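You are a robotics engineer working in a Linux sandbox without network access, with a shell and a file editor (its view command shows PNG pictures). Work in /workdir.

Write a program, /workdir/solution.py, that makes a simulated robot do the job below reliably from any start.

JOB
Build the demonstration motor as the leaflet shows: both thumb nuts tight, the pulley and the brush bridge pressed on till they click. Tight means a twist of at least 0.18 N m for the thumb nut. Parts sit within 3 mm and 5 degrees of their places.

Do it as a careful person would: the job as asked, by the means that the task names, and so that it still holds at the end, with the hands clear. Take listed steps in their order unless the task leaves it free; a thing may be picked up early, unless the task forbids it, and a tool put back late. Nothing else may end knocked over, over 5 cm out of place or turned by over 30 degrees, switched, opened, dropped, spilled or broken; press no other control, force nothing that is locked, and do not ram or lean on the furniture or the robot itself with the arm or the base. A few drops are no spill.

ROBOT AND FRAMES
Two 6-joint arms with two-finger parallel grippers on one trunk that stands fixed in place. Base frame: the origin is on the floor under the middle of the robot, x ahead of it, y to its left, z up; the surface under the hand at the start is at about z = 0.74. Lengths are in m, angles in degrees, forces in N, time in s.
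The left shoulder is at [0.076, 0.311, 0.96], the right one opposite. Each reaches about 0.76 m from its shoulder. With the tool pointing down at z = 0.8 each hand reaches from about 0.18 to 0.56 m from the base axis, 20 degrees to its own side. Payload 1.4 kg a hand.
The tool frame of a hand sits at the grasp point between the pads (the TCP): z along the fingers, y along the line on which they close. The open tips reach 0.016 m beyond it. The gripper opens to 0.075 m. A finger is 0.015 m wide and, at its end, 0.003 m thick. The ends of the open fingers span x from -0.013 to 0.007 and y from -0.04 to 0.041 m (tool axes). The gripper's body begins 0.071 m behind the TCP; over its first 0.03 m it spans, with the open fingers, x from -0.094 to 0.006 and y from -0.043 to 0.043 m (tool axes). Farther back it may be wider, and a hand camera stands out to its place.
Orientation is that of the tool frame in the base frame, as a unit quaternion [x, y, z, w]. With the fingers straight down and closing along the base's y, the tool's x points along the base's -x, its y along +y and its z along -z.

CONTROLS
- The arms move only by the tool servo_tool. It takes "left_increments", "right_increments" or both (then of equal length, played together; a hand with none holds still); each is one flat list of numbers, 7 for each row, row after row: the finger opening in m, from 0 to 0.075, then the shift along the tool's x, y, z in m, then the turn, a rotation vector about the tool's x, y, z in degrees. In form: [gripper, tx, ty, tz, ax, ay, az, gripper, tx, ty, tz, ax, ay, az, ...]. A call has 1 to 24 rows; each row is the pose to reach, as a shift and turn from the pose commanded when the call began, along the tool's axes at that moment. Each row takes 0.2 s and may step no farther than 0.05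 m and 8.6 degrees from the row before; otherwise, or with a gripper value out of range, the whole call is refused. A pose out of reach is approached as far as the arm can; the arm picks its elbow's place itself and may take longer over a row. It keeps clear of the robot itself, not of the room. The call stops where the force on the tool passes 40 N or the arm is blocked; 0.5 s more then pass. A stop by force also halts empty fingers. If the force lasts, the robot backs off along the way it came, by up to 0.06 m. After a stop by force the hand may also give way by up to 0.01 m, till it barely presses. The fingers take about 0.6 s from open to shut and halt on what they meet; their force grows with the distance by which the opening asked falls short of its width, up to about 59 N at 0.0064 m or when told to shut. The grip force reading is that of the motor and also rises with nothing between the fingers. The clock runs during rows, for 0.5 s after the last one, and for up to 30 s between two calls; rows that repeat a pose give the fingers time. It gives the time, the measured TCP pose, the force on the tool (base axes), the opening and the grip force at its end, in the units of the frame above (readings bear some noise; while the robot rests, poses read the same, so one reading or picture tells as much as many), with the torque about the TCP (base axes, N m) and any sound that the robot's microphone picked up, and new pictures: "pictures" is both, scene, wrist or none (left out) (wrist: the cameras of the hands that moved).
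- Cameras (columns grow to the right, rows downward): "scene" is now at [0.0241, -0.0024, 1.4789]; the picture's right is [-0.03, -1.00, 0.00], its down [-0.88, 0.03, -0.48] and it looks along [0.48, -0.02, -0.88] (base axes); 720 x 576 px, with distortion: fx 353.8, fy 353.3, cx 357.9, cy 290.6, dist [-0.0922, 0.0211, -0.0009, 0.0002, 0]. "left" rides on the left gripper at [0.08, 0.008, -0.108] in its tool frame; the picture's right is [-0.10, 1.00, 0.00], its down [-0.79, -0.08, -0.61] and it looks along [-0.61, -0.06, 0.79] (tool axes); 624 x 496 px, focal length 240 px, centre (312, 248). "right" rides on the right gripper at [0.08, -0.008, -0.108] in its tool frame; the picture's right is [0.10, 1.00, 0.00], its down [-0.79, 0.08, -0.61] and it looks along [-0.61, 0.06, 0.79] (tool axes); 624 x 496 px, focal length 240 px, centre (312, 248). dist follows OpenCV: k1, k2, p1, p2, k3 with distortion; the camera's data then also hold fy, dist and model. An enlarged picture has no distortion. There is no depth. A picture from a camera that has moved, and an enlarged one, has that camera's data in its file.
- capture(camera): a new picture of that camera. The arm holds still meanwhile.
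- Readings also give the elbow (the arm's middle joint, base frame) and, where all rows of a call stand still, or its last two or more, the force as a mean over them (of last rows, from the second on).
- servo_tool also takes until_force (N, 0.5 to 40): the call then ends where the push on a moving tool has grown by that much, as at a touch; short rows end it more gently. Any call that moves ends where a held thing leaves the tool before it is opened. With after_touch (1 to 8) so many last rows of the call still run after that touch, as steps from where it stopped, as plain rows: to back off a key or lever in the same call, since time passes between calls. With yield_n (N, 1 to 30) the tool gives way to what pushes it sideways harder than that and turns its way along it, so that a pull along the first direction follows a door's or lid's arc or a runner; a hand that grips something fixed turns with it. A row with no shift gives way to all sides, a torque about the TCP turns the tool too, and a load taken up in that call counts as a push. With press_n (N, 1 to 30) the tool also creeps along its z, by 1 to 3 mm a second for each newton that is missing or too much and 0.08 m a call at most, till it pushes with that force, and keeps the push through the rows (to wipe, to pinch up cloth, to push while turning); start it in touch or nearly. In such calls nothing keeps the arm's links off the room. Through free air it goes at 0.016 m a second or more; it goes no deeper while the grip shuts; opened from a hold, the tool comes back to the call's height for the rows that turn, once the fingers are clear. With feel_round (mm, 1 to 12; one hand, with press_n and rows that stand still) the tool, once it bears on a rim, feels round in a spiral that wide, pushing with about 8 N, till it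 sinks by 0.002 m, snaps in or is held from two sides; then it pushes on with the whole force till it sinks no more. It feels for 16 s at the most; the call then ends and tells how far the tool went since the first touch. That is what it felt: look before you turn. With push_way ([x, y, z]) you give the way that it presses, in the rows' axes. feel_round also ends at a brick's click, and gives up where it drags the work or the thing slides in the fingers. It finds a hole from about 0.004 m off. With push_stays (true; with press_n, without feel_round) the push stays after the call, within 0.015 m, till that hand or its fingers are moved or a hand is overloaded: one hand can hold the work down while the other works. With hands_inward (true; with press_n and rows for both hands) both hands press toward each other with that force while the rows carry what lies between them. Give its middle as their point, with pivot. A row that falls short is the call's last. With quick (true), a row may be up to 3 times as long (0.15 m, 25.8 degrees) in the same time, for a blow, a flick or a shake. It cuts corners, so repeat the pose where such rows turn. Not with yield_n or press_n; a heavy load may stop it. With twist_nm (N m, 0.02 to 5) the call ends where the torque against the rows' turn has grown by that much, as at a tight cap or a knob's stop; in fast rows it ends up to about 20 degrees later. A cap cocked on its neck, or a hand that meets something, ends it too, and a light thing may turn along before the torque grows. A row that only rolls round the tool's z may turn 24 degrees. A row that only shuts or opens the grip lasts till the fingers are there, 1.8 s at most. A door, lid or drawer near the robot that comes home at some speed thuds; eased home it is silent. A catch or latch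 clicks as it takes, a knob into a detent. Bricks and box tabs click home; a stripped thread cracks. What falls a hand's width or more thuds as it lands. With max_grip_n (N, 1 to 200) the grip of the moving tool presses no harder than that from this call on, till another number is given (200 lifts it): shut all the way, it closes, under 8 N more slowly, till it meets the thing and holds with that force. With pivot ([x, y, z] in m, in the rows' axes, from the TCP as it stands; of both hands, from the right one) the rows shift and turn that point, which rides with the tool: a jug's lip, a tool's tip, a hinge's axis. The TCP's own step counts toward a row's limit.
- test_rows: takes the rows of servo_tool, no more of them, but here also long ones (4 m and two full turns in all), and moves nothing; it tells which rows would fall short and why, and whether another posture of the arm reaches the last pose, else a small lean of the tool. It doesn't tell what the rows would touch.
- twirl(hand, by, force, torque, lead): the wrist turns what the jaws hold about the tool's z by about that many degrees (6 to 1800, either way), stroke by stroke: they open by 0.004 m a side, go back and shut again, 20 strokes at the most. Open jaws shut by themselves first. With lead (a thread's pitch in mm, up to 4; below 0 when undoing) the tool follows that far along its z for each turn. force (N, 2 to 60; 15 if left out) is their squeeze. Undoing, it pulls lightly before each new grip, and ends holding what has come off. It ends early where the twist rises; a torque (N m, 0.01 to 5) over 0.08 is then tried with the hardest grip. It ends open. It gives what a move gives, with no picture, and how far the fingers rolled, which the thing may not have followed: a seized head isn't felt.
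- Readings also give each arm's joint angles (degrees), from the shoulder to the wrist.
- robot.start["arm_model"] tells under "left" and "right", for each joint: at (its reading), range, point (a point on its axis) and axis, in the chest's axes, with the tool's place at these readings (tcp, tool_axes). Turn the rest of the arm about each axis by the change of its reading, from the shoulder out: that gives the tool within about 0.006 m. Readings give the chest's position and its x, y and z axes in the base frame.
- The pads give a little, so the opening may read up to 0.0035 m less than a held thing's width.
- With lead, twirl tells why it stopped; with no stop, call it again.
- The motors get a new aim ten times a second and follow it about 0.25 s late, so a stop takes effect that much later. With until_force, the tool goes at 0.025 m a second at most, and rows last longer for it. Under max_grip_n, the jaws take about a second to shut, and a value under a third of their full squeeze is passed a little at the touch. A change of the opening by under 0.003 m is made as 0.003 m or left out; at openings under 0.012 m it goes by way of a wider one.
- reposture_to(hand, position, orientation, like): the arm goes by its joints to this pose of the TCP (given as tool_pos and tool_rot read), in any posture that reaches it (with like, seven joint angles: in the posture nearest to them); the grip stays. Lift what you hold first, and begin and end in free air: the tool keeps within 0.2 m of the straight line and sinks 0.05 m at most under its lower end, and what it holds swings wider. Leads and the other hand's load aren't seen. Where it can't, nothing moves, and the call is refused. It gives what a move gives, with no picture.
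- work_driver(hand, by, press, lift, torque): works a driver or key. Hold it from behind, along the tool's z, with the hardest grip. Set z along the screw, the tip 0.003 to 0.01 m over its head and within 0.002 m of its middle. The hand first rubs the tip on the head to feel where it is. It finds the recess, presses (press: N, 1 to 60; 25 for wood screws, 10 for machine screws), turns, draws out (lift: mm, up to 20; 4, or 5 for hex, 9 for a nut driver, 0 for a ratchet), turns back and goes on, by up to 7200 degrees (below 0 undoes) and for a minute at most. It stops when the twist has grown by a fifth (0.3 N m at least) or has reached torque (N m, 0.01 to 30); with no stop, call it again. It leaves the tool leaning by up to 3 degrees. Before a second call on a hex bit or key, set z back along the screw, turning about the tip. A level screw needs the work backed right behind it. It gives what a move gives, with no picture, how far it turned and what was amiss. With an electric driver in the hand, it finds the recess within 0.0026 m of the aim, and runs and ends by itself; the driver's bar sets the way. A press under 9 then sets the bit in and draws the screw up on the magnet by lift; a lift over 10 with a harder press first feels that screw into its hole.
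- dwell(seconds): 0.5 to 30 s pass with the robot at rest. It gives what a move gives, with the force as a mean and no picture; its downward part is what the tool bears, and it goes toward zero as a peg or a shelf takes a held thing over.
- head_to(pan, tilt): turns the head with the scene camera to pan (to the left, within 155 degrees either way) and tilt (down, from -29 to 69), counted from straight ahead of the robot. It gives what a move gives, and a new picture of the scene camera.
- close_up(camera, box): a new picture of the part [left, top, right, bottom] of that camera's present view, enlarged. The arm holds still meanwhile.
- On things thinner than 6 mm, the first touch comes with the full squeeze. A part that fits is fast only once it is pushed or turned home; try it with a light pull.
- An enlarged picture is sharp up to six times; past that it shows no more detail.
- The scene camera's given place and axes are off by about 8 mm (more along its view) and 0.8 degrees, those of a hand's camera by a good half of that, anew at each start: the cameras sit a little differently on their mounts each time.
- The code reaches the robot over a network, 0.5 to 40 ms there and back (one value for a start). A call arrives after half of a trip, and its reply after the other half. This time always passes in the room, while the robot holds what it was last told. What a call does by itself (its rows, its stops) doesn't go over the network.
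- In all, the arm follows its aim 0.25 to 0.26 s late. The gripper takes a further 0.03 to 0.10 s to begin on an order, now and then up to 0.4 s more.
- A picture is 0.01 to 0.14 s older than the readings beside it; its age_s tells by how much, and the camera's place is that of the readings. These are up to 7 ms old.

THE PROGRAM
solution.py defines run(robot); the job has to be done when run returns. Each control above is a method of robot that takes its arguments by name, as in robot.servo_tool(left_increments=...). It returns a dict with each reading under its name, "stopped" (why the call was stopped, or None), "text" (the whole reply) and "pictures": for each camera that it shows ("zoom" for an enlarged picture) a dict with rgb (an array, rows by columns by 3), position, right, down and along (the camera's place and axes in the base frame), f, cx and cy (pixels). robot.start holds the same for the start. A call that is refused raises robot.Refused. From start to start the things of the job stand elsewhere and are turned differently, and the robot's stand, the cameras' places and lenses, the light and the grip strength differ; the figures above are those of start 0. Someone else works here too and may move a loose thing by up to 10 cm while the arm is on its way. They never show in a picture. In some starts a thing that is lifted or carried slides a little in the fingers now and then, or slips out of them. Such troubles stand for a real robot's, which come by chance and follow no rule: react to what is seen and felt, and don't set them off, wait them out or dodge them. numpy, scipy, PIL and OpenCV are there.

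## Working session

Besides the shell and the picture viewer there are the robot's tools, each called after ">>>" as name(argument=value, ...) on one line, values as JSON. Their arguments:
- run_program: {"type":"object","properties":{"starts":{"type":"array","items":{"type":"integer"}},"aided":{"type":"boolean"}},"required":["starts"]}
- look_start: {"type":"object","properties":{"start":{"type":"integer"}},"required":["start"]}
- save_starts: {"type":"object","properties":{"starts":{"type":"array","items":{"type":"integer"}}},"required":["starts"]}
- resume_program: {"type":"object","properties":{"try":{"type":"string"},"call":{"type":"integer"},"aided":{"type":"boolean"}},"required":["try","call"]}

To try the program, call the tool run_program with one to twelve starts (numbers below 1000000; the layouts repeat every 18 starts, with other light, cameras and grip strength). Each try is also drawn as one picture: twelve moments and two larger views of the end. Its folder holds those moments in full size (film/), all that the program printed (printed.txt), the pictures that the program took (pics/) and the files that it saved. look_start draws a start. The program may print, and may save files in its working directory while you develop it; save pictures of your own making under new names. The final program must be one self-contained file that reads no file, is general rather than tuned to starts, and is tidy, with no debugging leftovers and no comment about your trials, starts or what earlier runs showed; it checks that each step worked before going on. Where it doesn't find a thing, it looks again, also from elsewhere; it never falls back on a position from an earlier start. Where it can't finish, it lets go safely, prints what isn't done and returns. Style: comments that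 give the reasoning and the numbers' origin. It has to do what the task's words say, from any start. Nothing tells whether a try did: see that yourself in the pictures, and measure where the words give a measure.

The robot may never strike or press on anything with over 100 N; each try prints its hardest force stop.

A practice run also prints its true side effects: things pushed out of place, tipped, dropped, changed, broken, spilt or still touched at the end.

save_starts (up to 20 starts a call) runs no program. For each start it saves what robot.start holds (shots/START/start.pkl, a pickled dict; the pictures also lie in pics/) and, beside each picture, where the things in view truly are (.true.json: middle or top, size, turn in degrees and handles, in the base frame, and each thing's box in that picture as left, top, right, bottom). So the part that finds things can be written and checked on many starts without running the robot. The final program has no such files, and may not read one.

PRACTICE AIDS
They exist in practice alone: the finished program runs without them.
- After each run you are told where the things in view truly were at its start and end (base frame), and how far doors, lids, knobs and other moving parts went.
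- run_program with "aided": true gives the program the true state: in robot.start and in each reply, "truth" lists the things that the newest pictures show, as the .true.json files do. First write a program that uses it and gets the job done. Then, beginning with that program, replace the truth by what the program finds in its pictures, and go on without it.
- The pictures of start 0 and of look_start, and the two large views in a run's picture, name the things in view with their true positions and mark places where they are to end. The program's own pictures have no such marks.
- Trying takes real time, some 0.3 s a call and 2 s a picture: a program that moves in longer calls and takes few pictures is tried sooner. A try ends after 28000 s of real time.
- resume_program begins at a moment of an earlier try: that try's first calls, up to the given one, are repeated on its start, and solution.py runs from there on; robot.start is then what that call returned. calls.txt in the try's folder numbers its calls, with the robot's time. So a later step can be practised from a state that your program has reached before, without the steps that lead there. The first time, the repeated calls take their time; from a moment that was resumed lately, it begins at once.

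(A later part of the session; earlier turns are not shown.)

```bash
cd /workdir && sed -n 520,1060p solution.py
```

```text
        self.blurred = {}

    def project(self, P):
        X = (np.asarray(P) - self.eye) @ self.T[:3, :3]
        return self.c + self.f * X[..., :2] / np.maximum(X[..., 2:], 1e-4)

    def ray(self, uv):
        uv = np.asarray(uv, float)
        return np.concatenate([(uv - self.c) / self.f, np.ones_like(uv[..., :1])], -1) @ self.T[:3, :3].T

    def on_level(self, uv, z):
        d = self.ray(uv)
        return self.eye + d * (z - self.eye[2]) / d[..., 2:]

    def inside(self, uv, border=4):
        return np.all((uv > border) & (uv < self.size - 1 - border), axis=-1)

    def around(self, P, half, grain):
        """The picture within half (m) of a point, redrawn at grain (m) to the pixel."""
        zoom = (P - self.eye) @ self.T[:3, 2] / (self.f * grain)
        n = int(2 * half / grain)
        shift = n / 2 - zoom * self.project(P)
        source = self.rgb if zoom > 0.75 else self.smooth(0.4 / zoom)
        rgb = cv2.warpAffine(source, np.c_[zoom * np.eye(2), shift], (n, n), borderMode=cv2.BORDER_REPLICATE)
        cx, cy = zoom * self.c + shift + 0.5
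        return View({'rgb': rgb, 'f': self.f * zoom, 'cx': cx, 'cy': cy}, self.T, self.white)

    def tones(self):
        if 'tones' not in self.blurred:
            self.blurred['tones'] = tones(self.smooth(1), np.float32(self.white))
        return self.blurred['tones']

    def smooth(self, sigma):
        sigma = round(sigma * 2) / 2
        if sigma not in self.blurred:
            self.blurred[sigma] = cv2.GaussianBlur(self.rgb.astype(np.float32), (0, 0), sigma)
        return self.blurred[sigma]


def outline(shape, T, eye):
    """Points and directions (base frame) of the edges that face the eye, and their indices."""
    to_eye = apply(inv(T), eye) - shape.P
    to_eye /= np.linalg.norm(to_eye, axis=1, keepdims=True)
    a, b = (shape.N1 * to_eye).sum(1), (shape.N2 * to_eye).sum(1)
    keep = np.flatnonzero(np.where(shape.sharp, np.maximum(a, b) > 0.06, a * b < 0))
    P, D, both = shape.P[keep], shape.D[keep], shape.N1[keep] + shape.N2[keep]
    # A rounded edge shows where the sight line grazes it, or else at the middle of its arc.
    graze = np.cross(D, to_eye[keep])
    graze *= np.sign((graze * both).sum(1, keepdims=True))
    out = np.where((a * b < 0)[keep, None], graze, both)
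    P = P + shape.bevel[keep, None] * (out / (np.linalg.norm(out, axis=1, keepdims=True) + 1e-9) - both)
    return apply(T, P), D @ T[:3, :3].T, keep


def normals(view, P, D):
    uv = view.project(P)
    t = view.project(P + 1e-4 * D) - uv
    t /= np.linalg.norm(t, axis=-1, keepdims=True) + 1e-12
    return uv, np.stack([-t[..., 1], t[..., 0]], -1)


def in_sight(shape, T, view, others=()):
    """The edge points that the picture can show: places, pixels, normals and indices."""
    P, D, index = outline(shape, T, view.eye)
    uv, n = normals(view, P, D)
    ok = view.inside(uv)
    ok[ok] = ~hidden(view.eye, apply(T, shape.P[index[ok]]), [(shape, T), *others])
    return P[ok], uv[ok], n[ok], index[ok]


def steps_across(view, uv, n, reach):
    """Up to three steps in tone along each normal: their offsets (px) and how sure each is."""
    pitch = max(1.0, reach / 12)
    s = np.arange(-int(reach / pitch) - 2, int(reach / pitch) + 3) * pitch
    t = np.c_[n[:, 1], -n[:, 0]]
    image, profile = view.smooth(max(1.0, 0.7 * pitch)), 0
    for k in (-3, -1, 1, 3):
        grid = (uv[:, None] + s[:, None] * n[:, None] + k * math.sqrt(pitch) * t[:, None]).astype(np.float32)
        profile = profile + cv2.remap(image, grid, None, cv2.INTER_LINEAR, borderMode=cv2.BORDER_REPLICATE) / 4
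    g = np.linalg.norm(profile[:, 2:] - profile[:, :-2], axis=2) / 2
    left, mid, right = g[:, :-2], g[:, 1:-1], g[:, 2:]
    peak = np.where((mid > left) & (mid >= right), mid, 0)
    where = s[2:-2] + pitch * 0.5 * (left - right) / np.minimum(left - 2 * mid + right, -1e-9) * (peak > 0)
    peak = peak / (profile[:, 2:-2].mean(2) + 24)       # as contrast, so dim light changes nothing
    best = np.argsort(-peak, axis=1)[:, :3]
    peak = np.take_along_axis(peak, best, 1)
    return np.take_along_axis(where, best, 1), peak ** 3 / (peak ** 3 + 0.028 ** 3)


class Fit:
    """A fitted pose; support is the share of the edge points in sight that found a step."""

    def __init__(self, T, support=0.0, count=0):
        self.T, self.support, self.count = T, support, count


def fit(shape, T, views, others=(), reach=0.004, prior=None, stop=0.7):
    """Moves the pose till the shape's edges lie on steps in the pictures, from a wide search
    (reach, m) down to a narrow one. others: (shape, pose) pairs that may hide it.
    prior: (pose, 6 standard deviations: m along, then degrees about the base's axes)."""
    middle = shape.corners.mean(0)
    T0, spread = prior or (T, (0.02, 0.02, 0.02, 20, 20, 20))
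    stiff = 1 / (np.array(spread) * np.r_[1, 1, 1, [np.pi / 180] * 3]) ** 2
    scale = [v.f / max(np.linalg.norm(apply(T, middle) - v.eye), 0.05) for v in views]
    width, last = reach, False
    while not last:
        last = width * max(scale) <= 4.5 * stop
        seen = []
        for view, px in zip(views, scale):
            P, uv, n, _ = in_sight(shape, T, view, others)
            if len(P) > 3:
                r = max(width * px, 3.0)
                seen.append((view, apply(inv(T), P), uv, n, *steps_across(view, uv, n, r), r))
        if not seen:
            return Fit(T)
        for shrink in (0.5, 0.4, 0.3, 0.25):
            c = apply(T, middle)
            H = np.diag(stiff)
            g = stiff * np.r_[apply(T0, middle) - c, rotvec(T0[:3, :3] @ T[:3, :3].T)]
            found = count = 0
            for view, local, uv, n, offset, sure, r in seen:
                P = apply(T, local)
                X = (P - view.eye) @ view.T[:3, :3]
                miss = offset - ((view.project(P) - uv) * n).sum(1, keepdims=True)
                sigma = max(r * shrink, stop)
                w = sure * np.exp(-0.5 * (miss / sigma) ** 2)
                w /= w.sum(1, keepdims=True) + 0.15
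                d = (np.c_[n, -(n * X[:, :2]).sum(1) / X[:, 2]] * (view.f / X[:, 2:])) @ view.T[:3, :3].T
                J = np.c_[d, np.cross(P - c, d)]
                # Neighbouring points err together, so each counts as a fraction of a measurement.
                H += 0.2 / sigma ** 2 * (J.T * w.sum(1)) @ J
                g += 0.2 / sigma ** 2 * J.T @ (w * miss).sum(1)
                found += (sure * np.exp(-0.5 * (miss / (2 * stop)) ** 2)).max(1).sum()
                count += len(P)
            x = np.linalg.solve(H, g)
            T = pose(c + x[:3], turn(x[3:])) @ pose(-c) @ T
        width *= 0.55
    return Fit(T, found / count, count)


def edge_maps(view):
    """For each of 8 directions, how surely a step across it lies within a pixel or two."""
    image = view.smooth(0.5)
    gx, gy = (cv2.Sobel(image, -1, i, 1 - i, scale=1 / 8) / (image.mean(2, keepdims=True) + 24) for i in (1, 0))
    a, b = (gx * gx - gy * gy).sum(2), (2 * gx * gy).sum(2)
    maps = []
    for t in np.arange(8) * np.pi / 4:
        g = np.maximum(a * math.cos(t) + b * math.sin(t) - 0.6 * np.hypot(a, b), 0) / 0.4
        maps.append(cv2.GaussianBlur(cv2.dilate(g / (g + 0.05 ** 2), np.ones((2, 2))), (0, 0), 0.9))
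    return np.array(maps, np.float32)


def tones(rgb, white):
    """Logarithms of red over green, of blue over green and of brightness, all against the white
    of the base's plate, so that the light's colour and strength drop out."""
    A = np.log((rgb / white + 0.03) / 1.03)
    return A[..., 0] - A[..., 1], A[..., 2] - A[..., 1], A.max(-1)


def covered(view, things):
    """The pixels that the solids of these (shape, pose) pairs cover."""
    mask = np.zeros(view.size[::-1], np.uint8)
    for shape, T in things:
        for _, corners in shape.solids:
            uv = np.clip(view.project(apply(T, corners)), -9000, 9000)
            cv2.fillConvexPoly(mask, cv2.convexHull(np.rint(uv).astype(np.int32)), 1)
    return mask


def search(kind, attitudes, view, centre, reach, others=(), keep=4):
    """The likeliest poses of a thing whose middle shows within reach (m) of centre. Every
    attitude is slid over the picture and scored by the steps under its edges and the colour
    within it; what the others hide counts neither way."""
    shape, grain = kind.shape, max(0.0008, kind.radius / 50)
    n = int(reach / grain / 2) + 1
    v = view.around(centre, 1.4 * kind.radius + (2 * n + 4) * grain, grain)
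    painted = kind.paint(*v.tones()).astype(np.float32)
    maps = np.concatenate([edge_maps(v), cv2.GaussianBlur(painted, (0, 0), 1)[None]])
    maps[:, (covered(v, others) > 0) & (painted == 0)] = 0.3
    slides = np.lib.stride_tricks.sliding_window_view(maps, (4 * n + 1, 4 * n + 1), axis=(1, 2))[..., ::2, ::2]

    def cells(P):
        uv = v.project(centre + (P - kind.middle) @ attitudes.transpose(0, 2, 1))
        return uv, np.clip(np.rint(uv - 2 * n).astype(int), 0, slides.shape[1] - 1)
    some = np.random.default_rng(0).permutation(len(shape.P))[:max(160, 100000 // len(attitudes))]
    to_eye = unit(v.eye - centre) @ attitudes
    a, b = to_eye @ shape.N1[some].T, to_eye @ shape.N2[some].T
    shown = np.where(shape.sharp[some], np.maximum(a, b) > 0.1, a * b < 0)
    weight = np.where(a * b < 0, 1.0, 0.5).astype(np.float32)      # outlines show better than folds
    uv, cell = cells(shape.P[some])
    t = cells(shape.P[some] + 1e-4 * shape.D[some])[0] - uv
    way = np.rint(np.arctan2(t[..., 0], -t[..., 1]) * 8 / np.pi).astype(int) % 8
    within = cells(shape.filling[:25])[1]
    found = []
    for i in range(len(attitudes)):
        k = shown[i] & shape.exposed(to_eye[i])[some]
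        score = weight[i, k] @ slides[way[i, k], cell[i, k, 1], cell[i, k, 0]].reshape(-1, (2 * n + 1) ** 2)
        score *= 0.3 + slides[8, within[i, :, 1], within[i, :, 0]].sum(0).ravel() / 25
        row, col = divmod(score.argmax(), 2 * n + 1)
        found.append((score.max() / (weight[i, k].sum() + 1) ** 0.8, i, 2 * (col - n), 2 * (row - n)))
    poses = []
    for _, i, du, dv in sorted(found, reverse=True)[:40 * keep]:
        T = pose(v.on_level(v.project(centre) + (du, dv), centre[2]), attitudes[i]) @ pose(-kind.middle)
        if all(apart(kind, T, other) > 0.25 * kind.radius for other in poses):
            poses.append(T)
            if len(poses) == keep:
                break
    return poses


def apart(kind, A, B):
    """How far (m) two poses of a part lie apart, not counting the turns that don't show."""
    if kind.round:
        ends = kind.middle + np.outer((-1, 1), UP) * kind.radius
        a, b = apply(A, ends), apply(B, ends)
        return min(np.linalg.norm(a - c, axis=1).max() for c in (b, b[::-1])[:1 + kind.flips])
    a = apply(A, kind.shape.corners)
    return min(np.linalg.norm(a - apply(B @ S, kind.shape.corners), axis=1).max()
               for S in twins(kind)[:1 if kind is BASE else 4])


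def twins(kind):
    """The half turns after which a part looks as before."""
    axes = 'zxy' if kind.flips else 'z'
    return [np.eye(4)] + [pose(kind.middle) @ rot(axis, 180) @ pose(-kind.middle) for axis in axes]


# ---------------------------------------------------------------- what lies on the table

GOOD_FIT, FAIR_FIT = 0.78, 0.6      # right fits find 0.8 to 0.95 of their edges, wrong ones under 0.6
SURE_FIT = 0.86                     # but a base that is 5 mm off along its length still finds up to 0.82


class Thing:
    """A thing with its pose; T is None while it isn't known where it is. on_base: its pose in the
    base's frame, if it is on there. seat: the place that it has been put in. top: the way that its
    upper face pointed when it was last seen or let go of."""

    def __init__(self, kind):
        self.kind, self.T, self.on_base, self.seat = kind, None, None, None
        self.held, self.fastened, self.top = False, False, UP

    @property
    def middle(self):
        return apply(self.T, self.kind.middle)

    @property
    def body(self):
        return self.kind.shape, self.T


def top_view(views, grain=0.0012):
    """Pictures from one eye, joined as if that camera looked straight down on the table."""
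    eye = views[0].eye
    size = (int(1.4 / grain), int(0.7 / grain))         # y from 0.65 to -0.75, x from 0.82 to 0.12
    f = (eye[2] - TABLE) / grain
    top = View({'rgb': np.zeros((*size[::-1], 3), np.uint8), 'f': f,
                'cx': (0.65 - eye[1]) / grain, 'cy': (0.82 - eye[0]) / grain},
               pose(eye, np.array([(0, -1, 0), (-1, 0, 0), (0, 0, -1)]).T), views[0].white)
    rays = top.ray(np.dstack(np.meshgrid(np.arange(size[0]), np.arange(size[1]))))
    best = np.full(size[::-1], -1e9)
    for view in views:
        uv = view.project(eye + rays).astype(np.float32)
        inner = np.minimum(uv, view.size - 1 - uv).min(2)
        use = (inner > best) & (inner > 0)
        top.rgb[use], best[use] = cv2.remap(view.rgb, uv, None, cv2.INTER_CUBIC)[use], inner[use]
    return top


def polygon(mask):
    return cv2.approxPolyDP(cv2.convexHull(cv2.findNonZero(mask.astype(np.uint8))), 4, True)[:, 0]


def lies_flat(kind, T, within=3.0):
    up = np.abs(T[2, :3])
    return (max(up[2], math.hypot(up[0], up[1])) if kind.round else up.max()) > math.cos(math.radians(within))


class World:
    def __init__(self):
        self.base = Thing(BASE)
        # Tall things come first, since they may hide the low ones.
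        self.parts = [Thing(k) for k in (ARMATURE, RED, BLUE, POST, POST, BRIDGE, PULLEY, BAR, BAR, NUT, NUT)]
        self.table, self.walls, self.boards, self.cradle, self.leaflet = None, [], [], None, None
        self.extra = []                                 # the hand, while its camera's picture is searched

    def bodies(self, but=()):
        things = [t.body for t in [self.base, *self.parts] if t.T is not None and not t.held and t not in but]
        return things + [b for b in (self.cradle, self.leaflet) if b] + self.extra

    def put(self, part, T):
        # The two faces of a bar or a pulley look alike: the upper one is its top, and on edge, the one that was.
        if part.kind in (BAR, PULLEY) and T[:3, 2] @ (UP if abs(T[2, 2]) > 0.6 else part.top + 0.3 * UP) < 0:
            T = T @ twins(part.kind)[2]
        part.T, part.top = T, T[:3, 2]
        if part.kind is ARMATURE and self.cradle is None and abs(T[2, 3] - BOARD - 0.030) < 0.002:
            along = unit(T[:3, 2] * (1, 1, 0))
            self.cradle = CRADLE, pose(T[:3, 3], np.array([-UP, np.cross(along, -UP), along]).T)

    def room(self, body, but=(), far=0.03, graze=0.0):
        """The least gap (m), up to far, between a (shape, pose) pair and everything else. The
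        table and the boards count as graze lower, since a fingertip may brush them."""
        P = apply(body[1], body[0].corners)
        low, high = P.min(0) - far, P.max(0) + far
        least = min(far, P[:, 2].min() - TABLE + graze, *(-(P[:, :2] @ wall[:2] + wall[2]).max() for wall in self.walls))
        for other in self.bodies(but) + [(shape, shifted(T, -graze * UP)) for shape, T in self.boards]:
            Q = apply(other[1], other[0].corners)
            if np.all(Q.max(0) > low) and np.all(Q.min(0) < high):
                least = min(least, clearance(body, other, far))
        return least

    def move_base(self, T):
        self.base.T = pose((*T[:2, 3], PLATE)) @ rot('z', yaw_of(T))
        for part in self.parts:
            if part.on_base is not None:
                part.T = self.base.T @ part.on_base

    def ground(self, P, plate=True):
        """The height of the table, a board or the base's plate under these points."""
        z = np.full(len(P), TABLE)
        slabs = [(shape.corners.max(0), T, BOARD) for shape, T in self.boards]
        if plate and self.base.T is not None:
            slabs.append((BASE.high, self.base.T, PLATE))
        for half, T, height in slabs:
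            z[np.all(np.abs(apply(inv(T), P)[:, :2]) < half[:2], axis=1)] = height
        return z

    def rested(self, kind, T, eye):
        """The pose, moved along the line of sight till the thing rests on what is under it: one
        picture tells a thing's direction well, but its distance badly."""
        for _ in range(2):
            P, ray = apply(T, kind.shape.P), apply(T, kind.middle) - eye
            # Points within 2 mm of a board's edge may as well lie beside it.
            under = np.min([self.ground(P + d) for d in np.c_[circle(0.002, 4), np.zeros(4)]], axis=0)
            lift = (under - P[:, 2]).max()
            if kind is ARMATURE and abs(T[2, 2]) < 0.05 and under.max() == BOARD:
                lift = BOARD + 0.030 - T[2, 3]          # its axis in the cradle
            T = shifted(T, ray * lift / ray[2])
        return T

    def propped(self, thing, T):
        """Whether a board's edge or another thing is near enough to hold this one at a slant."""
        P = apply(T, thing.kind.shape.P[::3])
        under = [self.ground(P + d) for d in np.c_[circle(0.003, 4), np.zeros(4)]]
        return np.ptp(under) > 0 or any(depth_in(shape, apply(inv(S), P)).max() > -0.004 for shape, S in self.bodies([thing]))

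    def refine(self, thing, T, view, reach=0.004, others=None):
        """Fits a thing that rests on the table. Only a hand's camera is near enough to tell its height."""
        kind, others = thing.kind, self.bodies([thing]) if others is None else others
        close = np.linalg.norm(view.eye - T[:3, 3]) < 0.45
        for again in (False, True):
            if kind is not BASE and not (close and again):
                T = self.rested(kind, T, view.eye)
            found = fit(kind.shape, T, [view], others, reach,
                        (T, (0.01, 0.01, 0.02 if kind is BASE else 0.005 if close else 0.002, 10, 10, 10)))
            T, reach = found.T, 0.002
            if found.support < 0.4 - 0.15 * close:
                break
        found = self.judge(kind, right_way_up(kind, found, view, others), view, others)
        if kind is not BASE and not close:
            found.T = self.rested(kind, found.T, view.eye)
        if not lies_flat(kind, T):
            found.support *= 0.97 if self.propped(thing, self.rested(kind, found.T, view.eye)) else 0.85
        return found

    @staticmethod
    def judge(kind, found, view, others):
        """Lowers a fit's support where little of the thing is in sight or its colour is wrong."""
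        P = apply(found.T, kind.shape.filling)
        uv = view.project(P)
        seen = view.inside(uv) & ~hidden(view.eye, P, others)
        colour = view.smooth(1)[tuple(uv[seen].astype(int).T[::-1])]
        share = kind.paint(*tones(colour, view.white)).mean() if seen.any() else 0.0
        close = np.linalg.norm(view.eye - found.T[:3, 3]) < 0.45    # from near by, gloss and the hand's shade change colours
        found.support *= min(1.0, (0.8 if close else 0.6) + share) * min(1.0, 0.4 + 1.5 * seen.mean())
        if kind is BASE:                                # red and blue on the right sides?
            uv = view.project(apply(found.T, [[(x * MM, k * (POCKET_Y + y) * MM, 0.011)
                                               for x in range(-10, 36, 5) for y in (-12, 12)] for k in (-1, 1)]))
            uv = np.clip(uv, 0, view.size - 1).astype(int)
            r, b, _ = tones(view.smooth(1)[uv[..., 1], uv[..., 0]], view.white)
            found.support *= 1.0 if (r - b)[0].mean() > (r - b)[1].mean() + 0.3 else 0.5
        return found

    def near(self, thing, view, centre, reach):
        """The best fit within reach of centre: lying flat, if that fits well, else in any attitude."""
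        kind, others, best = thing.kind, self.bodies([thing]), Fit(None, -1)
        flat = np.abs(kind.attitudes[:, 2]).max(1) > 0.999
        for attitudes in (kind.attitudes[flat], kind.attitudes[~flat]):
            if len(attitudes) and best.support < 0.87:
                for T in search(kind, attitudes, view, centre, reach, others):
                    best = max(best, self.refine(thing, T, view, 0.003 + 0.04 * kind.radius, others), key=lambda f: f.support)
        return best

    def find(self, thing, view, tries=4):
        """The best fit of a thing at the largest patches of its colour that nothing else explains."""
        kind = thing.kind
        height = PLATE + BASE.middle[2] if kind is BASE else BOARD + 0.5 * np.median(kind.size)
        px = view.f / np.linalg.norm(view.on_level(view.size / 2, height) - view.eye)
        # A part may lie on the base's plate, so only what stands on the plate is left out.
        known = [(shape, T) for shape, T in self.bodies([thing]) if shape is not BASE.shape or kind in (RED, BLUE, BAR)]
        free = self.table_mask(view, height) * (1 - cv2.dilate(covered(view, known), np.ones((3, 3))))

        def density(paint, width):
            patch = cv2.morphologyEx(paint(*view.tones()) * free, cv2.MORPH_OPEN, np.ones((max(2, int(width * px)),) * 2))
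            return cv2.stackBlur(patch.astype(np.float32), (int(min(np.median(kind.size), 0.09) * px) * 2 + 1,) * 2)
        weight = density(kind.paint, 0.004)
        if kind is BASE:                                # white, with some red and some blue near
            weight *= np.minimum(1, 40 * np.sqrt(np.abs(density(RED.paint, 0) * density(BLUE.paint, 0))))
        best = Fit(None)
        for _ in range(tries):
            _, most, _, uv = cv2.minMaxLoc(weight)
            if most < 0.08 or best.support > GOOD_FIT:
                break
            found = self.near(thing, view, view.on_level(uv, height), 0.006 + 0.4 * kind.radius)
            best = max(best, found, key=lambda f: f.support)
            cv2.circle(weight, uv, int(0.9 * kind.radius * px), 0, -1)
        return best

    def fit_on_base(self, kind, guess, view, others):
        """Fits a part whose place the base all but fixes."""
        found = fit(kind.shape, guess, [view], others, 0.003, (guess, (0.002, 0.002, 0.002, 3, 3, 20 if kind.round else 3)))
        return self.judge(kind, found, view, others)

    def find_hanging(self, part, view):
        """A part that was lost on its way in may hang on the rods, the pins or the shaft. Returns whether it does."""
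        if part.kind in (RED, BLUE):                    # these stand on the plate, and their pockets look much like them
            return False
        seats = [seat for seat in SEATS if seat.kind is part.kind and all(other.seat is not seat for other in self.parts)]
        fits = [self.fit_on_base(part.kind, self.base.T @ shifted(seat.T, out * seat.out), view, self.bodies([part]))
                for seat in seats for out in np.arange(0, min(seat.entry, 0.02), 0.004)]
        found = max(fits, key=lambda f: f.support)
        if found.support > 0.72:
            part.T, part.on_base, part.top = found.T, inv(self.base.T) @ found.T, found.T[:3, 2]
        return found.support > 0.72

    def on_table(self, P, margin=0.0):
        return (P[..., :2] @ self.table[:, :2].T + self.table[:, 2]).max(-1) < -margin

    def table_mask(self, view, height):
        uv = np.dstack(np.meshgrid(*(np.arange(0, n, 4) + 1.5 for n in view.size)))
        mask = self.on_table(view.on_level(uv, height), 0.003) & (view.ray(uv)[..., 2] < 0)
        return cv2.resize(mask.astype(np.uint8), tuple(view.size), interpolation=cv2.INTER_NEAREST)

    def find_table(self, top):
        mask = cv2.morphologyEx(is_table(*top.tones()).astype(np.uint8), cv2.MORPH_OPEN, np.ones((7, 7)))
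        _, labels, stats, _ = cv2.connectedComponentsWithStats(mask)
        large = np.flatnonzero(stats[1:, 4] > 0.1 * stats[1:, 4].max()) + 1
        self.table = ConvexHull(top.on_level(polygon(np.isin(labels, large)), TABLE)[:, :2]).equations
        self.walls = self.table[self.table[:, 0] > -0.5]    # one may stand at any edge but the robot's

    def find_leaflet(self, top):
        """The leaflet is the white sheet that runs out of the far side of the top view."""
        self.leaflet = None
        mask = BASE.paint(*top.tones()) & (cv2.dilate(covered(top, self.bodies()), np.ones((7, 7))) == 0)
        mask &= self.table_mask(top, TABLE) > 0
        mask = cv2.morphologyEx(cv2.morphologyEx(mask.astype(np.uint8), cv2.MORPH_OPEN, np.ones((3, 3))),
                                cv2.MORPH_CLOSE, np.ones((5, 5)))
        _, labels, stats, _ = cv2.connectedComponentsWithStats(mask)
        far = [i for i in range(1, len(stats)) if stats[i, 1] < 12 and stats[i, 4] > 500]
        if far:
            hull = top.on_level(polygon(np.isin(labels, far)), TABLE)
            a, b = max(zip(hull, np.roll(hull, 1, 0)),
                       key=lambda ab: abs(ab[0][1] - ab[1][1]) * (ab[0][0] + ab[1][0] < 2 * hull[:, 0].max() - 0.01))
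            sheet = Shape(20)                           # 0.42 m wide, 0.265 m tall, leaning back
            sheet.box(-4, 190, -218, 218, 0, 2)
            sheet.solid([(x, y, z) for y in (-218, 218) for x, z in ((-4, 0), (190, 0), (50, 270), (130, 270))])
            self.leaflet = sheet.done(), pose((a + b) / 2) @ rot('z', wrap(math.degrees(math.atan2(*(b - a)[1::-1])) + 90, 180))

    def find_boards(self, top):
        tone = top.tones()
        plate = cv2.dilate(covered(top, [b for b in (self.base.body, self.leaflet) if b]), np.ones((7, 7)))
        self.boards = []
        for paint in (is_green_board, is_cream_board):
            mask = cv2.morphologyEx((paint(*tone) & (plate == 0)).astype(np.uint8), cv2.MORPH_OPEN, np.ones((5, 5)))
            count, labels, stats, middles = cv2.connectedComponentsWithStats(mask)
            patches = [i for i in range(1, count) if stats[i, 4] > 300 and self.on_table(top.on_level(middles[i], BOARD))]
            if patches:
                main = max(patches, key=lambda i: stats[i, 4])
                pieces = [i for i in patches if np.linalg.norm(middles[i] - middles[main]) < 150]
                P = top.on_level(np.argwhere(np.isin(labels, pieces))[:, ::-1], BOARD)[:, :2]
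                middle, (a, b), angle = cv2.minAreaRect((P / MM).astype(np.float32))
                slab = Shape(10)
                slab.box(-a / 2 - 1.5, a / 2 + 1.5, -b / 2 - 1.5, b / 2 + 1.5, 0, 6)     # blur trims the patch
                self.boards.append((slab.done(), pose((middle[0] * MM, middle[1] * MM, TABLE)) @ rot('z', angle)))


def right_way_up(kind, found, view, others):
    """A post's top has the brass of the bearing, and a magnet's letter stands nearer its top."""
    if kind is POST:
        spots = [(x, y, z) for x in (-9, 9) for y in (-5, 0, 5) for z in (46.5 if y == 0 else 50,)]
        spots += [(x, y, 53.5) for x in (-6, 0, 6) for y in (-5, 5)]
        def sign(r, b, v): return np.clip(-b, 0, 1)
    elif kind in (RED, BLUE):
        spots = [(x, y, z) for x in range(-10, 11, 2) for y in (-10, 10) for z in range(46, 59, 2)]
        def sign(r, b, v): return np.clip(1 - 2 * np.hypot(r, b), 0, 1)
    else:
        return found
    marks = []
    for T in (found.T, found.T @ pose(kind.middle) @ rot('x', 180) @ pose(-kind.middle)):
        P = apply(T, np.array(spots) * MM)
        uv = view.project(P)
        seen = view.inside(uv) & ~hidden(view.eye, P, [(kind.shape, T), *others], 0.0012)
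        colour = view.smooth(1)[tuple(np.rint(uv[seen]).astype(int).T[::-1])]
        marks.append((sign(*tones(colour, view.white)).mean() if seen.any() else 0.12 * (kind is POST), T))
    if marks[1][0] > marks[0][0] + 0.03:
        found.T = marks[1][1]
    return found


def plate_white(view, T):
    """The plate's colour, from spots of it that nothing stands on."""
    uv = view.project(apply(T, [(x * MM, y * MM, 0) for x in range(-115, 116, 10)
                                for y in (-58, -40, 40, 58) if abs(x - 12) > 40]))
    uv = uv[view.inside(uv)].astype(int)
    colours = view.smooth(1)[uv[:, 1], uv[:, 0]]
    return np.median(colours[colours.min(1) >= np.median(colours.min(1))], axis=0)


def rough_white(view):
    """The brightest twelfth of the middle of a top view is plate and cream board."""
    h, w = view.rgb.shape[:2]
    colours = view.rgb[h // 4:3 * h // 4:3, w // 4:4 * w // 5:3].reshape(-1, 3).astype(np.float32)
    return np.median(colours[colours.min(1) > np.percentile(colours.min(1), 92)], axis=0)


def levelling(T, eye):
    """The correction of a camera's pose that puts the base, as it saw it, flat on the table."""
    tilt = pose(eye, level(T[:3, 2])) @ pose(-eye)
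    return shifted(tilt, (0, 0, PLATE - (tilt @ T)[2, 3]))


# ---------------------------------------------------------------- the arms
# The numbers below were measured by comparing the readings with what the hand cameras saw.

GIVE = np.array([0, 0.089, 0.056, 0.5, 0.55, 0])        # degrees that each joint bends per N m
BAND = np.array([0.2, 0.62, 0.35, 0.3, 0.33, 0.27])     # degrees by which friction holds it back
BIAS = np.array([0, 0.05, -0.35, 0.05, 0, 0])           # degrees by which its aim must lead in any case
STIFF = np.array([80, 80, 80, 10, 10, 10])              # N m that each motor pulls per radian off its aim
# What differs from start to start: six joint offsets (degrees), the shift of the scene camera's
# frame against the arm's (mm), and the hand camera's shift (mm) and turn (degrees) on its mount.
ERRORS = np.r_[0.5, -0.9, 0, 0, 0, 0, [0] * 9]
```

```bash
cd /workdir && sed -n 1060,1560p solution.py
```

```text
ERRORS = np.r_[0.5, -0.9, 0, 0, 0, 0, [0] * 9]
ERROR_SPREAD = np.r_[1.3, 0.7, 0.9, 3, 2.5, 3, 10, 10, 4, [3.5] * 3, [0.5] * 3]
MOUNT = {hand: pose((0.0797, 0.0078 * k, -0.1086)) @ rot('z', 90 + 5.6 * k) @ rot('x', -37.75) for hand, k in SIDE.items()}
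OPEN = 0.075
PADS = np.array([0, 0, 0.008])                          # the middle of the fingertips' pads


class Trouble(Exception):
    """A step didn't go as planned."""


def joint_axes(frames):
    """A point on each joint's axis, and its direction."""
    shoulder, elbow, pitch, wrist, _ = frames
    return (np.array([apply(shoulder, (-SHOULDER_R, 0, 0))] + [T[:3, 3] for T in (shoulder, elbow, pitch, wrist, wrist)]),
            np.array([UP, shoulder[:3, 1], elbow[:3, 1], pitch[:3, 1], -wrist[:3, 0], -wrist[:3, 2]]))


def jacobian(hand, q, point=(0, 0, 0)):
    """How a point of the tool shifts (m) and turns (radians) for a radian of each joint."""
    frames = links(hand, q)
    places, axes = joint_axes(frames)
    return np.vstack([np.cross(axes, apply(frames[-1], point) - places).T, axes.T])


def sag(hand, q):
    """How far the joints bend under the arm's own weight, taken as five point masses (kg)."""
    shoulder, elbow, pitch, wrist, tcp = frames = links(hand, q)
    masses = np.array([apply(shoulder, (0, 0, 0.13)), apply(elbow, (0.13, 0, 0.05)), apply(pitch, (0, 0, -0.05)),
                       wrist[:3, 3], apply(tcp, (-0.03, 0, -0.1))])
    places, axes = joint_axes(frames)
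    borne = 9.81 * np.triu(np.tile([1.2, 1.0, 0.4, 0.3, 0.8], (6, 1)), -1)
    lever = borne @ masses - borne.sum(1, keepdims=True) * places
    return GIVE * (lever[:, 0] * axes[:, 1] - lever[:, 1] * axes[:, 0])


def small_pose(x):
    return pose(x[:3] * MM, turn(np.radians(x[3:])))


def eased(n):
    t = np.arange(1, n + 1) / n
    return 0.3 * t + 0.7 * t * t * (3 - 2 * t)


class Arm:
    """One arm. Its poses are true ones, in the frame of the scene camera; its joint angles are
    those that the motors read."""

    def __init__(self, robot, hand):
        self.robot, self.hand, self.errors = robot, hand, ERRORS.copy()
        self.opening, self.load, self.grasp = OPEN, None, None      # grasp: the load's pose in the tool
        self.hold, self.white, self.walls = None, None, []
        self.bias, self.clicked, self.unsure = BIAS, False, False   # unsure: of the robot's aim (see restate)
        self.shift, self.offset_of = None, None
        self.take(robot.start)
        self.command, self.strained = self.q.copy(), np.zeros(6)

    def take(self, reply):
        self.reply = reply
        read = pose(reply[self.hand + '_tool_pos'], Rotation.from_quat(reply[self.hand + '_tool_rot']).as_matrix())
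        q, finer = joints_read(self.hand, reply), ik(self.hand, read)
        self.q = finer if np.abs(finer - q).max() < 0.5 else q
        self.width = reply[self.hand + '_grip_width']
        self.torque = np.array(reply[self.hand + '_torque'])
        heard = ' '.join(line for line in reply.get('text', '').splitlines() if line.startswith('heard'))
        self.clicked = (self.clicked or 'snap' in heard or 'click' in heard) and 'pop' not in heard

    def lose_load(self):
        self.load.T, self.load.held, self.load = None, False, None

    # ---- where the hand truly is

    def pose_at(self, q, errors=None, bent=None):
        errors = self.errors if errors is None else errors
        T = fk(self.hand, q + errors[:6] + (sag(self.hand, q) if bent is None else bent))
        return shifted(T, self.offset(errors))

    def offset(self, errors):
        """The joint offsets move the TCP least near this working posture."""
        key = errors[:9].tobytes()
        if self.offset_of != key:
            q = ik(self.hand, pose((0.38, 0.3 * SIDE[self.hand], 0.8)) @ DOWN)
            self.offset_of = key
            self.shift = (fk(self.hand, q) - fk(self.hand, q + errors[:6] + sag(self.hand, q)))[:3, 3] + errors[6:9] * MM
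        return self.shift

    def joints_for(self, T):
        q = ik(self.hand, shifted(T, -self.offset(self.errors))) - self.errors[:6]
        return q - sag(self.hand, q)

    def leeway(self, T, q):
        """The degrees left to the joints' limits. Every 1.25 mm that the arm keeps from the robot's
        stand and the walls, beyond the first 12, count as one."""
        return np.minimum(slack(q), 800 * (berth(self.hand, T, q, self.walls) - 0.012))

    def spare(self, T):
        """The leeway at this pose, or at each of many."""
        return self.leeway(T, ik(self.hand, shifted(T, -self.offset(self.errors))) - self.errors[:6])

    def reaches(self, T, spare=2.0):
        return self.spare(T) > spare

    @property
    def T(self):
        return self.pose_at(self.q)

    @property
    def mount(self):
        return MOUNT[self.hand] @ small_pose(self.errors[9:])

    def shape(self, opening=None, camera=True):
        return make_hand(round((self.width if opening is None else opening) / MM) / 2, camera)

    def calibrate(self, sightings, fingers):
        """Fits the errors to sightings, each (joints, a thing's pose in the camera's frame, its
        pose on the table), and to the fit of the fingers in the camera's frame."""
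        bends = [sag(self.hand, q) for q, _, _ in sightings]

        def misses(x):
            mount, out = MOUNT[self.hand] @ small_pose(x[9:]), [(x - ERRORS) / ERROR_SPREAD]
            for (q, seen, true), bent in zip(sightings, bends):
                T = self.pose_at(q, x, bent) @ mount @ seen
                out += [(T[:3, 3] - true[:3, 3]) / 0.0008, np.degrees(rotvec(T @ inv(true))) / 0.3]
            if fingers is not None:
                T = mount @ fingers
                out += [T[:3, 3] / 0.0003, np.degrees(rotvec(T)) / 0.5]
            return np.concatenate(out)
        self.errors = least_squares(misses, self.errors, loss='soft_l1', f_scale=2, x_scale=ERROR_SPREAD).x

    # ---- pictures

    def look(self, P=None, half=0.05, white=None):
        """A picture of the hand's camera: all of it, or enlarged to half (m) round a point."""
        camera = self.T @ self.mount
        if P is not None:
            X = apply(inv(camera), P)
            u, w = (312, 248) + 240 * X[:2] / max(X[2], 0.03), max(42, 240 * half / max(X[2], 0.03))
            if w < 220:
                u = np.clip(u, (1.26 * w, w), (624 - 1.26 * w, 496 - w))
                box = [int(v) for v in (u[0] - 1.26 * w, u[1] - w, u[0] + 1.26 * w, u[1] + w)]
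                return View(self.robot.close_up(camera=self.hand, box=box)['pictures']['zoom'], camera, white)
        return View(self.robot.capture(camera=self.hand)['pictures'][self.hand], camera, white)

    # ---- moving

    def strain(self, q, push=(0, 0, 0), bear=1.0):
        """How far the command must lead for the hand to bear that share of its load's weight and
        to push with a force (N) and perhaps a torque (N m) at the pads, in the base's axes."""
        torques = np.r_[push, 0, 0, 0][:6] @ jacobian(self.hand, q, PADS)
        if self.load:
            torques += 9.81 * self.load.kind.mass * bear * jacobian(self.hand, q, apply(self.grasp, self.load.kind.middle))[2]
        return np.degrees(torques / STIFF)

    def commands(self, path, push, bear):
        """The command for each joint vector of a path: it leads by what friction takes away."""
        at, way, out = self.q, np.zeros(6), []
        aim = np.clip(self.command - self.strained, at + self.bias - BAND, at + self.bias + BAND)
        fading = self.strained - self.strain(at, push, bear)
        for i, q in enumerate(path):
            moves = np.abs(q - at) > 0.06
            way = np.where(moves, np.sign(q - at), way)
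            aim, at = np.where(moves, q + self.bias + way * BAND, aim), np.where(moves, q, at)
            self.strained = self.strain(q, push, bear) + fading * max(0.0, 1 - (i + 1) / min(3, len(path)))
            out.append(aim + self.strained)
        return out, way

    def send(self, commands, **how):
        """Plays joint commands as rows, split where a step would be longer than a row may be.
        Returns why the arm was stopped, if it was."""
        steps, last, longer = [], self.command, 3 if how.get('quick') else 1
        for q in np.clip(commands, Q_LOW + (0, 0, FOREARM_BEND + 2, 0, 0, 0), Q_HIGH):
            d, a = gap(fk(self.hand, last), fk(self.hand, q))
            n = 1 + int(max(d / 0.044, a / 7.6) / longer)
            steps += [last + (q - last) * (i + 1) / n for i in range(n)]
            last = q
        for i in range(0, len(steps), 24):
            back, rows = inv(fk(self.hand, self.command)), []
            for q in steps[i:i + 24]:
                D = back @ fk(self.hand, q)
                rows += [self.opening, *D[:3, 3], *np.degrees(rotvec(D))]
            self.take(self.robot.servo_tool(**{self.hand + '_increments': [float(v) for v in rows]}, **how))
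            self.command, stopped = steps[i:i + 24][-1], self.reply['stopped']
            if stopped:
                self.command, self.strained, self.unsure = self.q.copy(), np.zeros(6), True
                if self.load and 'left the tool' in stopped:
                    self.lose_load()
                return stopped

    def restate(self):
        """Rows count from the robot's aim, which it changes unasked when it is stopped or keeps
        clear of itself. In free air, a change of posture to where the arm is sets that aim anew."""
        T = fk(self.hand, self.command)
        try:
            self.take(self.robot.reposture_to(hand=self.hand, position=T[:3, 3].tolist(),
                                              orientation=Rotation.from_matrix(T[:3, :3]).as_quat().tolist(),
                                              like=self.reply[self.hand + '_joint angles']))
            self.unsure = False
        except self.robot.Refused:
            self.unsure = True
        if self.load and 'left the tool' in (self.reply['stopped'] or ''):
            self.lose_load()
            raise Trouble('the load slipped out of the %s hand' % self.hand)

    def follow(self, path, learn=False, push=(0, 0, 0), bear=1.0):
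        """Runs along joint vectors. learn: the way ends in free air, so what it falls short by
        tells how far the commands must lead on a way that goes on like it."""
        if np.min(slack(np.array(path))) < min(-4, slack(self.q) - 2):
            raise Trouble('the way leaves the %s arm\'s reach' % self.hand)
        commands, way = self.commands(path, push, bear)
        stopped = self.send(commands + commands[-1:])
        if stopped:
            raise Trouble('the %s arm was stopped: %s' % (self.hand, stopped))
        if learn:
            self.bias = np.clip(self.bias + 0.5 * np.abs(way) * np.clip(path[-1] - self.q, -0.5, 0.5), BIAS - 0.8, BIAS + 0.8)

    def swing(self, q0, q1):
        A, B = fk(self.hand, q0), fk(self.hand, q1)
        n = 1 + int(max(gap(A, B)[0] / 0.028, np.abs(q1 - q0).max() / 5))
        return [q0 + (q1 - q0) * t for t in eased(n)]

    def move(self, T, speed=0.06, **how):
        """Goes straight to a pose, at about this speed (m/s)."""
        start = self.T
        d, a = gap(start, T)
        self.follow([self.joints_for(blend(start, T, t))
                     for t in eased(max(2, 1 + int(max(d, a * 0.003) / (0.2 * speed))))], **how)

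    def draw(self, shift, speed=0.06):
        """Goes upward by a shift. At full stretch no straight way leads up, so there the shoulder
        raises the hand as far, on an arc of about half a metre."""
        goal = shifted(self.T, shift)
        if slack(self.joints_for(goal)) > min(-3, slack(self.q) - 1):
            self.move(goal, speed)
        else:
            a = math.degrees(np.linalg.norm(shift) / 0.5)
            self.follow(self.swing(self.q, self.q + (0, -a, 0, np.clip(Q_HIGH[3] - 1 - self.q[3], 0, a), 0, 0)))

    def approach(self, T, out, *distances):
        """Comes toward a pose against the direction out, by steps. Each joint then keeps its way
        and its friction, so that the last step lands within about half a millimetre."""
        for d in distances:
            self.move(shifted(T, d * out), learn=True)

    def steer(self, T, point, out, least=0.0):
        """How far (m) a point of the tool lies beside its line through T along out, and the change
        of the joints that brings it there, by at least so much, and turns the tool right about that
        line. It falls mostly to the wrist, whose friction is the smallest."""
        u, v, _ = level(out)
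        S, now = np.array([np.r_[u, 0, 0, 0], np.r_[v, 0, 0, 0], np.r_[0, 0, 0, out]]), self.T
        J = S @ jacobian(self.hand, self.q, point)
        miss = S @ np.r_[apply(T, point) - apply(now, point), rotvec(T @ inv(now))]
        beside = math.hypot(*miss[:2])
        miss[:2] *= max(1.0, least / (beside + 1e-6))
        return beside, np.degrees((J / STIFF).T @ np.linalg.solve(J / STIFF @ J.T, miss))

    def wiggle(self, change, point, out, force, torque, easing):
        """Changes its command, and meanwhile eases its push by so much (N), lets a sideways force (N)
        circle once at a point of the tool and a torque (N m) swing about the direction out."""
        J, centre = jacobian(self.hand, self.q, point), self.command + change
        u, v, _ = level(out)
        wrenches = [np.r_[force * (math.cos(a) * u + math.sin(a) * v) + easing * math.sin(a / 3) * out,
                          torque * math.sin(1.5 * a) * out] for a in np.arange(1, 12) * np.pi / 4]
        if self.send([centre + np.degrees(w @ J / STIFF) for w in wrenches] + [centre]):
            raise Trouble('the %s arm was stopped' % self.hand)

    def grip(self, opening, force=200):
        self.opening = opening
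        self.send([self.command], max_grip_n=force)
        return self.width


# ---------------------------------------------------------------- looking and getting about

ON_TABLE = 0.02, 0.02, 0.0005, 0.2, 0.2, 10             # how far a fit may shift (m) and turn (degrees) the base
HEAD_POSES = (0, 60), (10, 52), (-10, 52)               # pan and tilt; the first shows the whole table best


def fit_fingers(arm, views, guess):
    """The hand's pose in its camera's frame. The camera may sit a centimetre off on its mount, which is
    more than a finger's width, so the fit starts from other guesses too until one is good."""
    best, prior = Fit(guess), (inv(MOUNT[arm.hand]), (0.004, 0.004, 0.004, 0.6, 0.6, 0.6))
    for shift in sorted(itertools.product((0, -0.006, 0.006), repeat=3), key=np.linalg.norm):
        if best.support < 0.82:
            start = shifted(prior[0], shift) if any(shift) else guess
            best = max(best, fit(arm.shape(camera=False), start, views, reach=0.005, prior=prior), key=lambda f: f.support)
    return best


class Cell:
    """The robot at its table: what it knows of the things there, and how its arms get round them."""

    def __init__(self, robot):
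        self.robot, self.world = robot, World()
        self.arms = [Arm(robot, hand) for hand in SIDE]
        self.scene, self.levelled, self.white = None, np.eye(4), None
        self.trying, self.shunned = None, []            # the grip in use, and those that brought trouble

    def troubles_at(self, T):
        """How often a grip like this one has brought trouble."""
        return sum(d < 0.03 and a < 25 for d, a in (gap(T, S) for S in self.shunned))

    # ---- free space

    def room(self, arm, T, opening=None, but=(), load=True, far=0.03):
        """The least gap (m) that the hand and its load would keep at this pose."""
        mine = [(arm.shape(opening), T)] + ([(arm.load.kind.shape, T @ arm.grasp)] if arm.load and load else [])
        return min(self.world.room(body, but, far) for body in mine)

    def route(self, arm, goal):
        """A way by the joints that keeps 15 mm off everything, or as much as its ends do; if there
        is none, one that keeps a third of that."""
        def room(q):
            return self.room(arm, arm.pose_at(q), far=0.016)

        def raised(q, height):
            return arm.joints_for(shifted(arm.pose_at(q), height * way_out(arm.pose_at(q))))

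        def clear(q, share):
            T = arm.pose_at(q)
            wanted = min(0.015, *(r + 0.1 * gap(T, E)[0] for E, r in ends))
            return arm.leeway(T, q) > least and room(q) >= min(wanted, share * wanted)
        ends = [(arm.pose_at(q), min(0.015, room(q) - 0.001)) for q in (arm.q, goal)]
        least = min(0, *(arm.leeway(arm.pose_at(q), q) for q in (arm.q, goal))) - 0.5
        rng, up = np.random.default_rng(0), np.array([0, -1, 0, 0.6, 0, 0])
        routes = [[]] + [[arm.q + a * up, goal + b * up] for a, b in ((0, 8), (8, 0), (8, 8), (16, 16), (28, 28))]
        routes += [[raised(arm.q, h), raised(arm.q, h) + a * up, raised(goal, h) + a * up, raised(goal, h)]
                   for h in (0.02, 0.05) for a in (0, 12)]
        routes += [[q + rng.uniform(0, 30) * up + rng.normal(0, 10, 6) for q in (arm.q, goal)] for _ in range(40)]
        for share, via in itertools.product((1, 0.33), [via for via in routes if np.isfinite(via).all()]):
            stops = [arm.q, *np.clip(np.reshape(via, (-1, 6)), Q_LOW + 1, Q_HIGH - 1), goal]
            path = [q for a, b in zip(stops, stops[1:]) for q in arm.swing(a, b)]
            if all(clear(q, share) and clear((p + q) / 2, share) for p, q in zip([arm.q] + path, path)):
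                return path
        raise Trouble('no free way for the %s arm' % arm.hand)

    def travel(self, arm, goal):
        """Goes to a pose or to joint angles, round whatever is in the way."""
        q = arm.joints_for(goal) if goal.ndim == 2 else goal
        if slack(q) < -3:
            raise Trouble('out of the %s arm\'s reach' % arm.hand)
        if arm.unsure:
            arm.restate()
        if np.abs(q - arm.q).max() > 1.5:
            arm.bias = BIAS
            arm.follow(self.route(arm, q))
            arm.restate()

    def park(self, *arms):
        """Draws the arms up and a little outward, where they hide nothing from the scene camera."""
        for arm in arms or self.arms:
            self.travel(arm, np.array([30.0 * SIDE[arm.hand], -15, 95, 82, 90, 0]))

    # ---- the scene camera

    def zoom(self, P, half):
        """The scene camera's picture, enlarged to half (m) round a point."""
        X = apply(inv(self.levelled @ camera_of(self.scene)), P)
        x, f = X[:2] / X[2], self.scene['f']
        u, w = (self.scene['cx'], self.scene['cy']) + f * x * (1 + self.scene['dist'][0] * x @ x), f * half / X[2]
        box = np.clip([*(u - w), *(u + w)], 0, self.scene['rgb'].shape[1::-1] * 2).astype(int).tolist()
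        picture = self.robot.close_up(camera='scene', box=box)['pictures']['zoom']
        return View(picture, self.levelled @ camera_of(picture), self.white)

    def overview(self):
        return top_view([self.zoom((0.41, y, PLATE), 0.33) for y in (0.22, -0.3)])

    def first_look(self):
        """Finds the base and levels the scene camera by it, then finds all that stays in place."""
        world = self.world
        self.park()
        for pan, tilt in HEAD_POSES:
            self.scene = self.robot.head_to(pan=pan, tilt=tilt)['pictures']['scene']
            top = self.overview()
            top.white = self.white = rough_white(top)
            world.find_table(top)
            world.find_leaflet(top)
            found = world.find(world.base, top)
            if found.support > 0.45:
                break
        else:
            raise Trouble('the base is not to be seen')
        view = self.zoom(found.T[:3, 3], 0.15)
        T = fit(BASE.shape, found.T, [view], reach=0.008).T
        self.levelled, self.white = levelling(T, view.eye) @ self.levelled, plate_white(view, T)
        world.base.T = levelling(T, view.eye) @ T
        top = self.overview()
        world.find_table(top)
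        world.find_leaflet(top)
        world.find_boards(top)
        for arm in self.arms:
            arm.walls = world.walls
        for part in world.parts:
            self.spot(part, top)

    def spot(self, part, top):
        """Searches the top view for a part, and fits it in an enlarged picture."""
        world, part.T = self.world, None
        found = world.find(part, top)
        if found.T is not None:
            middle = apply(found.T, part.kind.middle)
            view = self.zoom(middle, 0.11)
            found = world.refine(part, found.T, view)
            if found.support < 0.87 or not lies_flat(part.kind, found.T):
                found = max(found, world.near(part, view, middle, 0.012), key=lambda f: f.support)
            if found.support > FAIR_FIT:
                world.put(part, found.T)

    def search_base(self, top):
        """Seeks the base by its edges alone within 0.2 m of where it stood: parts on it may hide its colours."""
        world, best = self.world, Fit(self.world.base.T)
        mounted = [part for part in world.parts if part.on_base is not None]
        others = world.bodies([world.base, *mounted])
        for guess in search(BASE, BASE.attitudes, top, world.base.middle, 0.2, others, 8):
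            for yaw, (x, y) in itertools.product((0, -6, 6), np.vstack([(0, 0), circle(0.014, 4)])):
                if best.support < GOOD_FIT:
                    T = guess @ pose((x, y, 0)) @ rot('z', yaw)
                    riders = [(part.kind.shape, T @ part.on_base) for part in mounted]
                    best = max(best, fit(BASE.shape, T, [top], others + riders, 0.012, (T, ON_TABLE)), key=lambda f: f.support)
        return best.T

    def locate_base(self, top=None):
        """Fits the base afresh in the scene camera's picture, and searches for it if it has gone."""
        world, before = self.world, self.world.base.T
        for wide in (False, True):
            if wide:
                world.move_base(self.search_base(top or self.overview()))
            T, view = world.base.T, self.zoom(world.base.T[:3, 3], 0.17)
            found = max((fit(BASE.shape, T, [view], world.bodies([world.base]), reach, (T, ON_TABLE))
                         for reach in (0.005, 0.015)), key=lambda f: f.support)
            if found.support > (FAIR_FIT if wide else 0.7):
                return world.move_base(found.T)
        world.move_base(before)
        raise Trouble('the base is not to be seen')

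    def look_again(self):
        """Checks that the base and the loose parts are where they were, and searches for the rest."""
        world = self.world
        self.park()
        top = self.overview()
        self.locate_base(top)
        loose = [part for part in world.parts if part.on_base is None and not part.held]
        for part in loose:
            if part.T is not None:
                found = world.refine(part, part.T, top)
                if found.support < 0.55 or apart(part.kind, found.T, part.T) > 0.005:
                    part.T = None
        for part in loose:
            if part.T is None and not world.find_hanging(part, self.zoom(world.base.middle, 0.13)):
                self.spot(part, top)

    # ---- the hand cameras

    def viewpoint(self, arm, P, distance, yaw, tilt, roll=0.0):
        """The tool pose from which the hand's camera sees a point a little above its fingers."""
        T = rot('z', yaw) @ DOWN @ rot('y', tilt) @ rot('x', roll)
        camera = T @ arm.mount
        return shifted(T, P - distance * unit(camera[:3, 2] - 0.33 * camera[:3, 1]) - camera[:3, 3])

    def calibrate(self, arm, count=5):
        """Looks at the base from several postures, as unlike as may be, to learn the arm's errors."""
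        base, rng = self.world.base.T, np.random.default_rng(0)
        postures = []
        for _ in range(600):
            T = self.viewpoint(arm, base[:3, 3], rng.uniform(0.22, 0.3), -SIDE[arm.hand] * 35 + rng.uniform(-130, 130),
                               rng.uniform(-30, 40), rng.uniform(-30, 30))
            if arm.reaches(T, 6) and len(postures) < 50 and self.room(arm, T, far=0.05) > 0.045:
                postures.append(arm.joints_for(T))
        chosen = [min(postures, key=lambda q: abs(q[4] - 90) + abs(q[5]))]
        while len(chosen) < count:
            chosen.append(max(postures, key=lambda q: min(np.linalg.norm((q - c) * (1, 1, 1, 1, 1.5, 0.6)) for c in chosen)))
        sightings, finger_views, fingers = [], [], Fit(inv(MOUNT[arm.hand]))
        for q in chosen[:1] + sorted(chosen[1:], key=lambda q: q[5]):
            self.travel(arm, q)
            view = arm.look(base[:3, 3], 0.15)
            others = self.world.bodies([self.world.base]) + [(arm.shape(camera=False), arm.T)]
            best = Fit(None)
            # The wrist may be off by 6 degrees either way, so the fit starts from a ring of guesses.
            for a in np.vstack([(0, 0), circle(3.3, 6), circle(6.5, 12)]):
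                guess = view.T @ small_pose(np.r_[0, 0, 0, a, 0]) @ inv(view.T) @ base
                best = max(best, fit(BASE.shape, guess, [view], others, 0.012), key=lambda f: f.support)
                if best.support > SURE_FIT:
                    break
            if best.support > 0.7:
                sightings.append((arm.q, inv(view.T) @ best.T, base))
                arm.white = plate_white(view, best.T)
            if len(finger_views) < 3 or fingers.support < GOOD_FIT:
                finger_views.append(View(arm.look(apply(arm.T, (0, 0, -0.005)), 0.05).picture, np.eye(4)))
                fingers = fit_fingers(arm, finger_views[-3:], fingers.T)
            arm.calibrate(sightings, fingers.T if fingers.support > FAIR_FIT else None)
        if len(sightings) < 3:
            raise Trouble('the %s hand\'s camera doesn\'t find the base' % arm.hand)

    def base_seen(self, arm, P):
        """The base's pose as this arm's camera tells it, from a picture round a point."""
        world, view = self.world, arm.look(P, 0.12)
        others = world.bodies([world.base]) + [(arm.shape(camera=False), arm.T)]
        others += [(arm.load.kind.shape, arm.T @ arm.grasp)] if arm.load else []
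        found = Fit(None, -1)
        # The search widens, and then starts from beside, where it may meet other edges first.
        for reach, x, y in [(reach, 0, 0) for reach in (0.004, 0.008, 0.016)] + [(0.004, x, y) for x, y in circle(0.004, 4)]:
```

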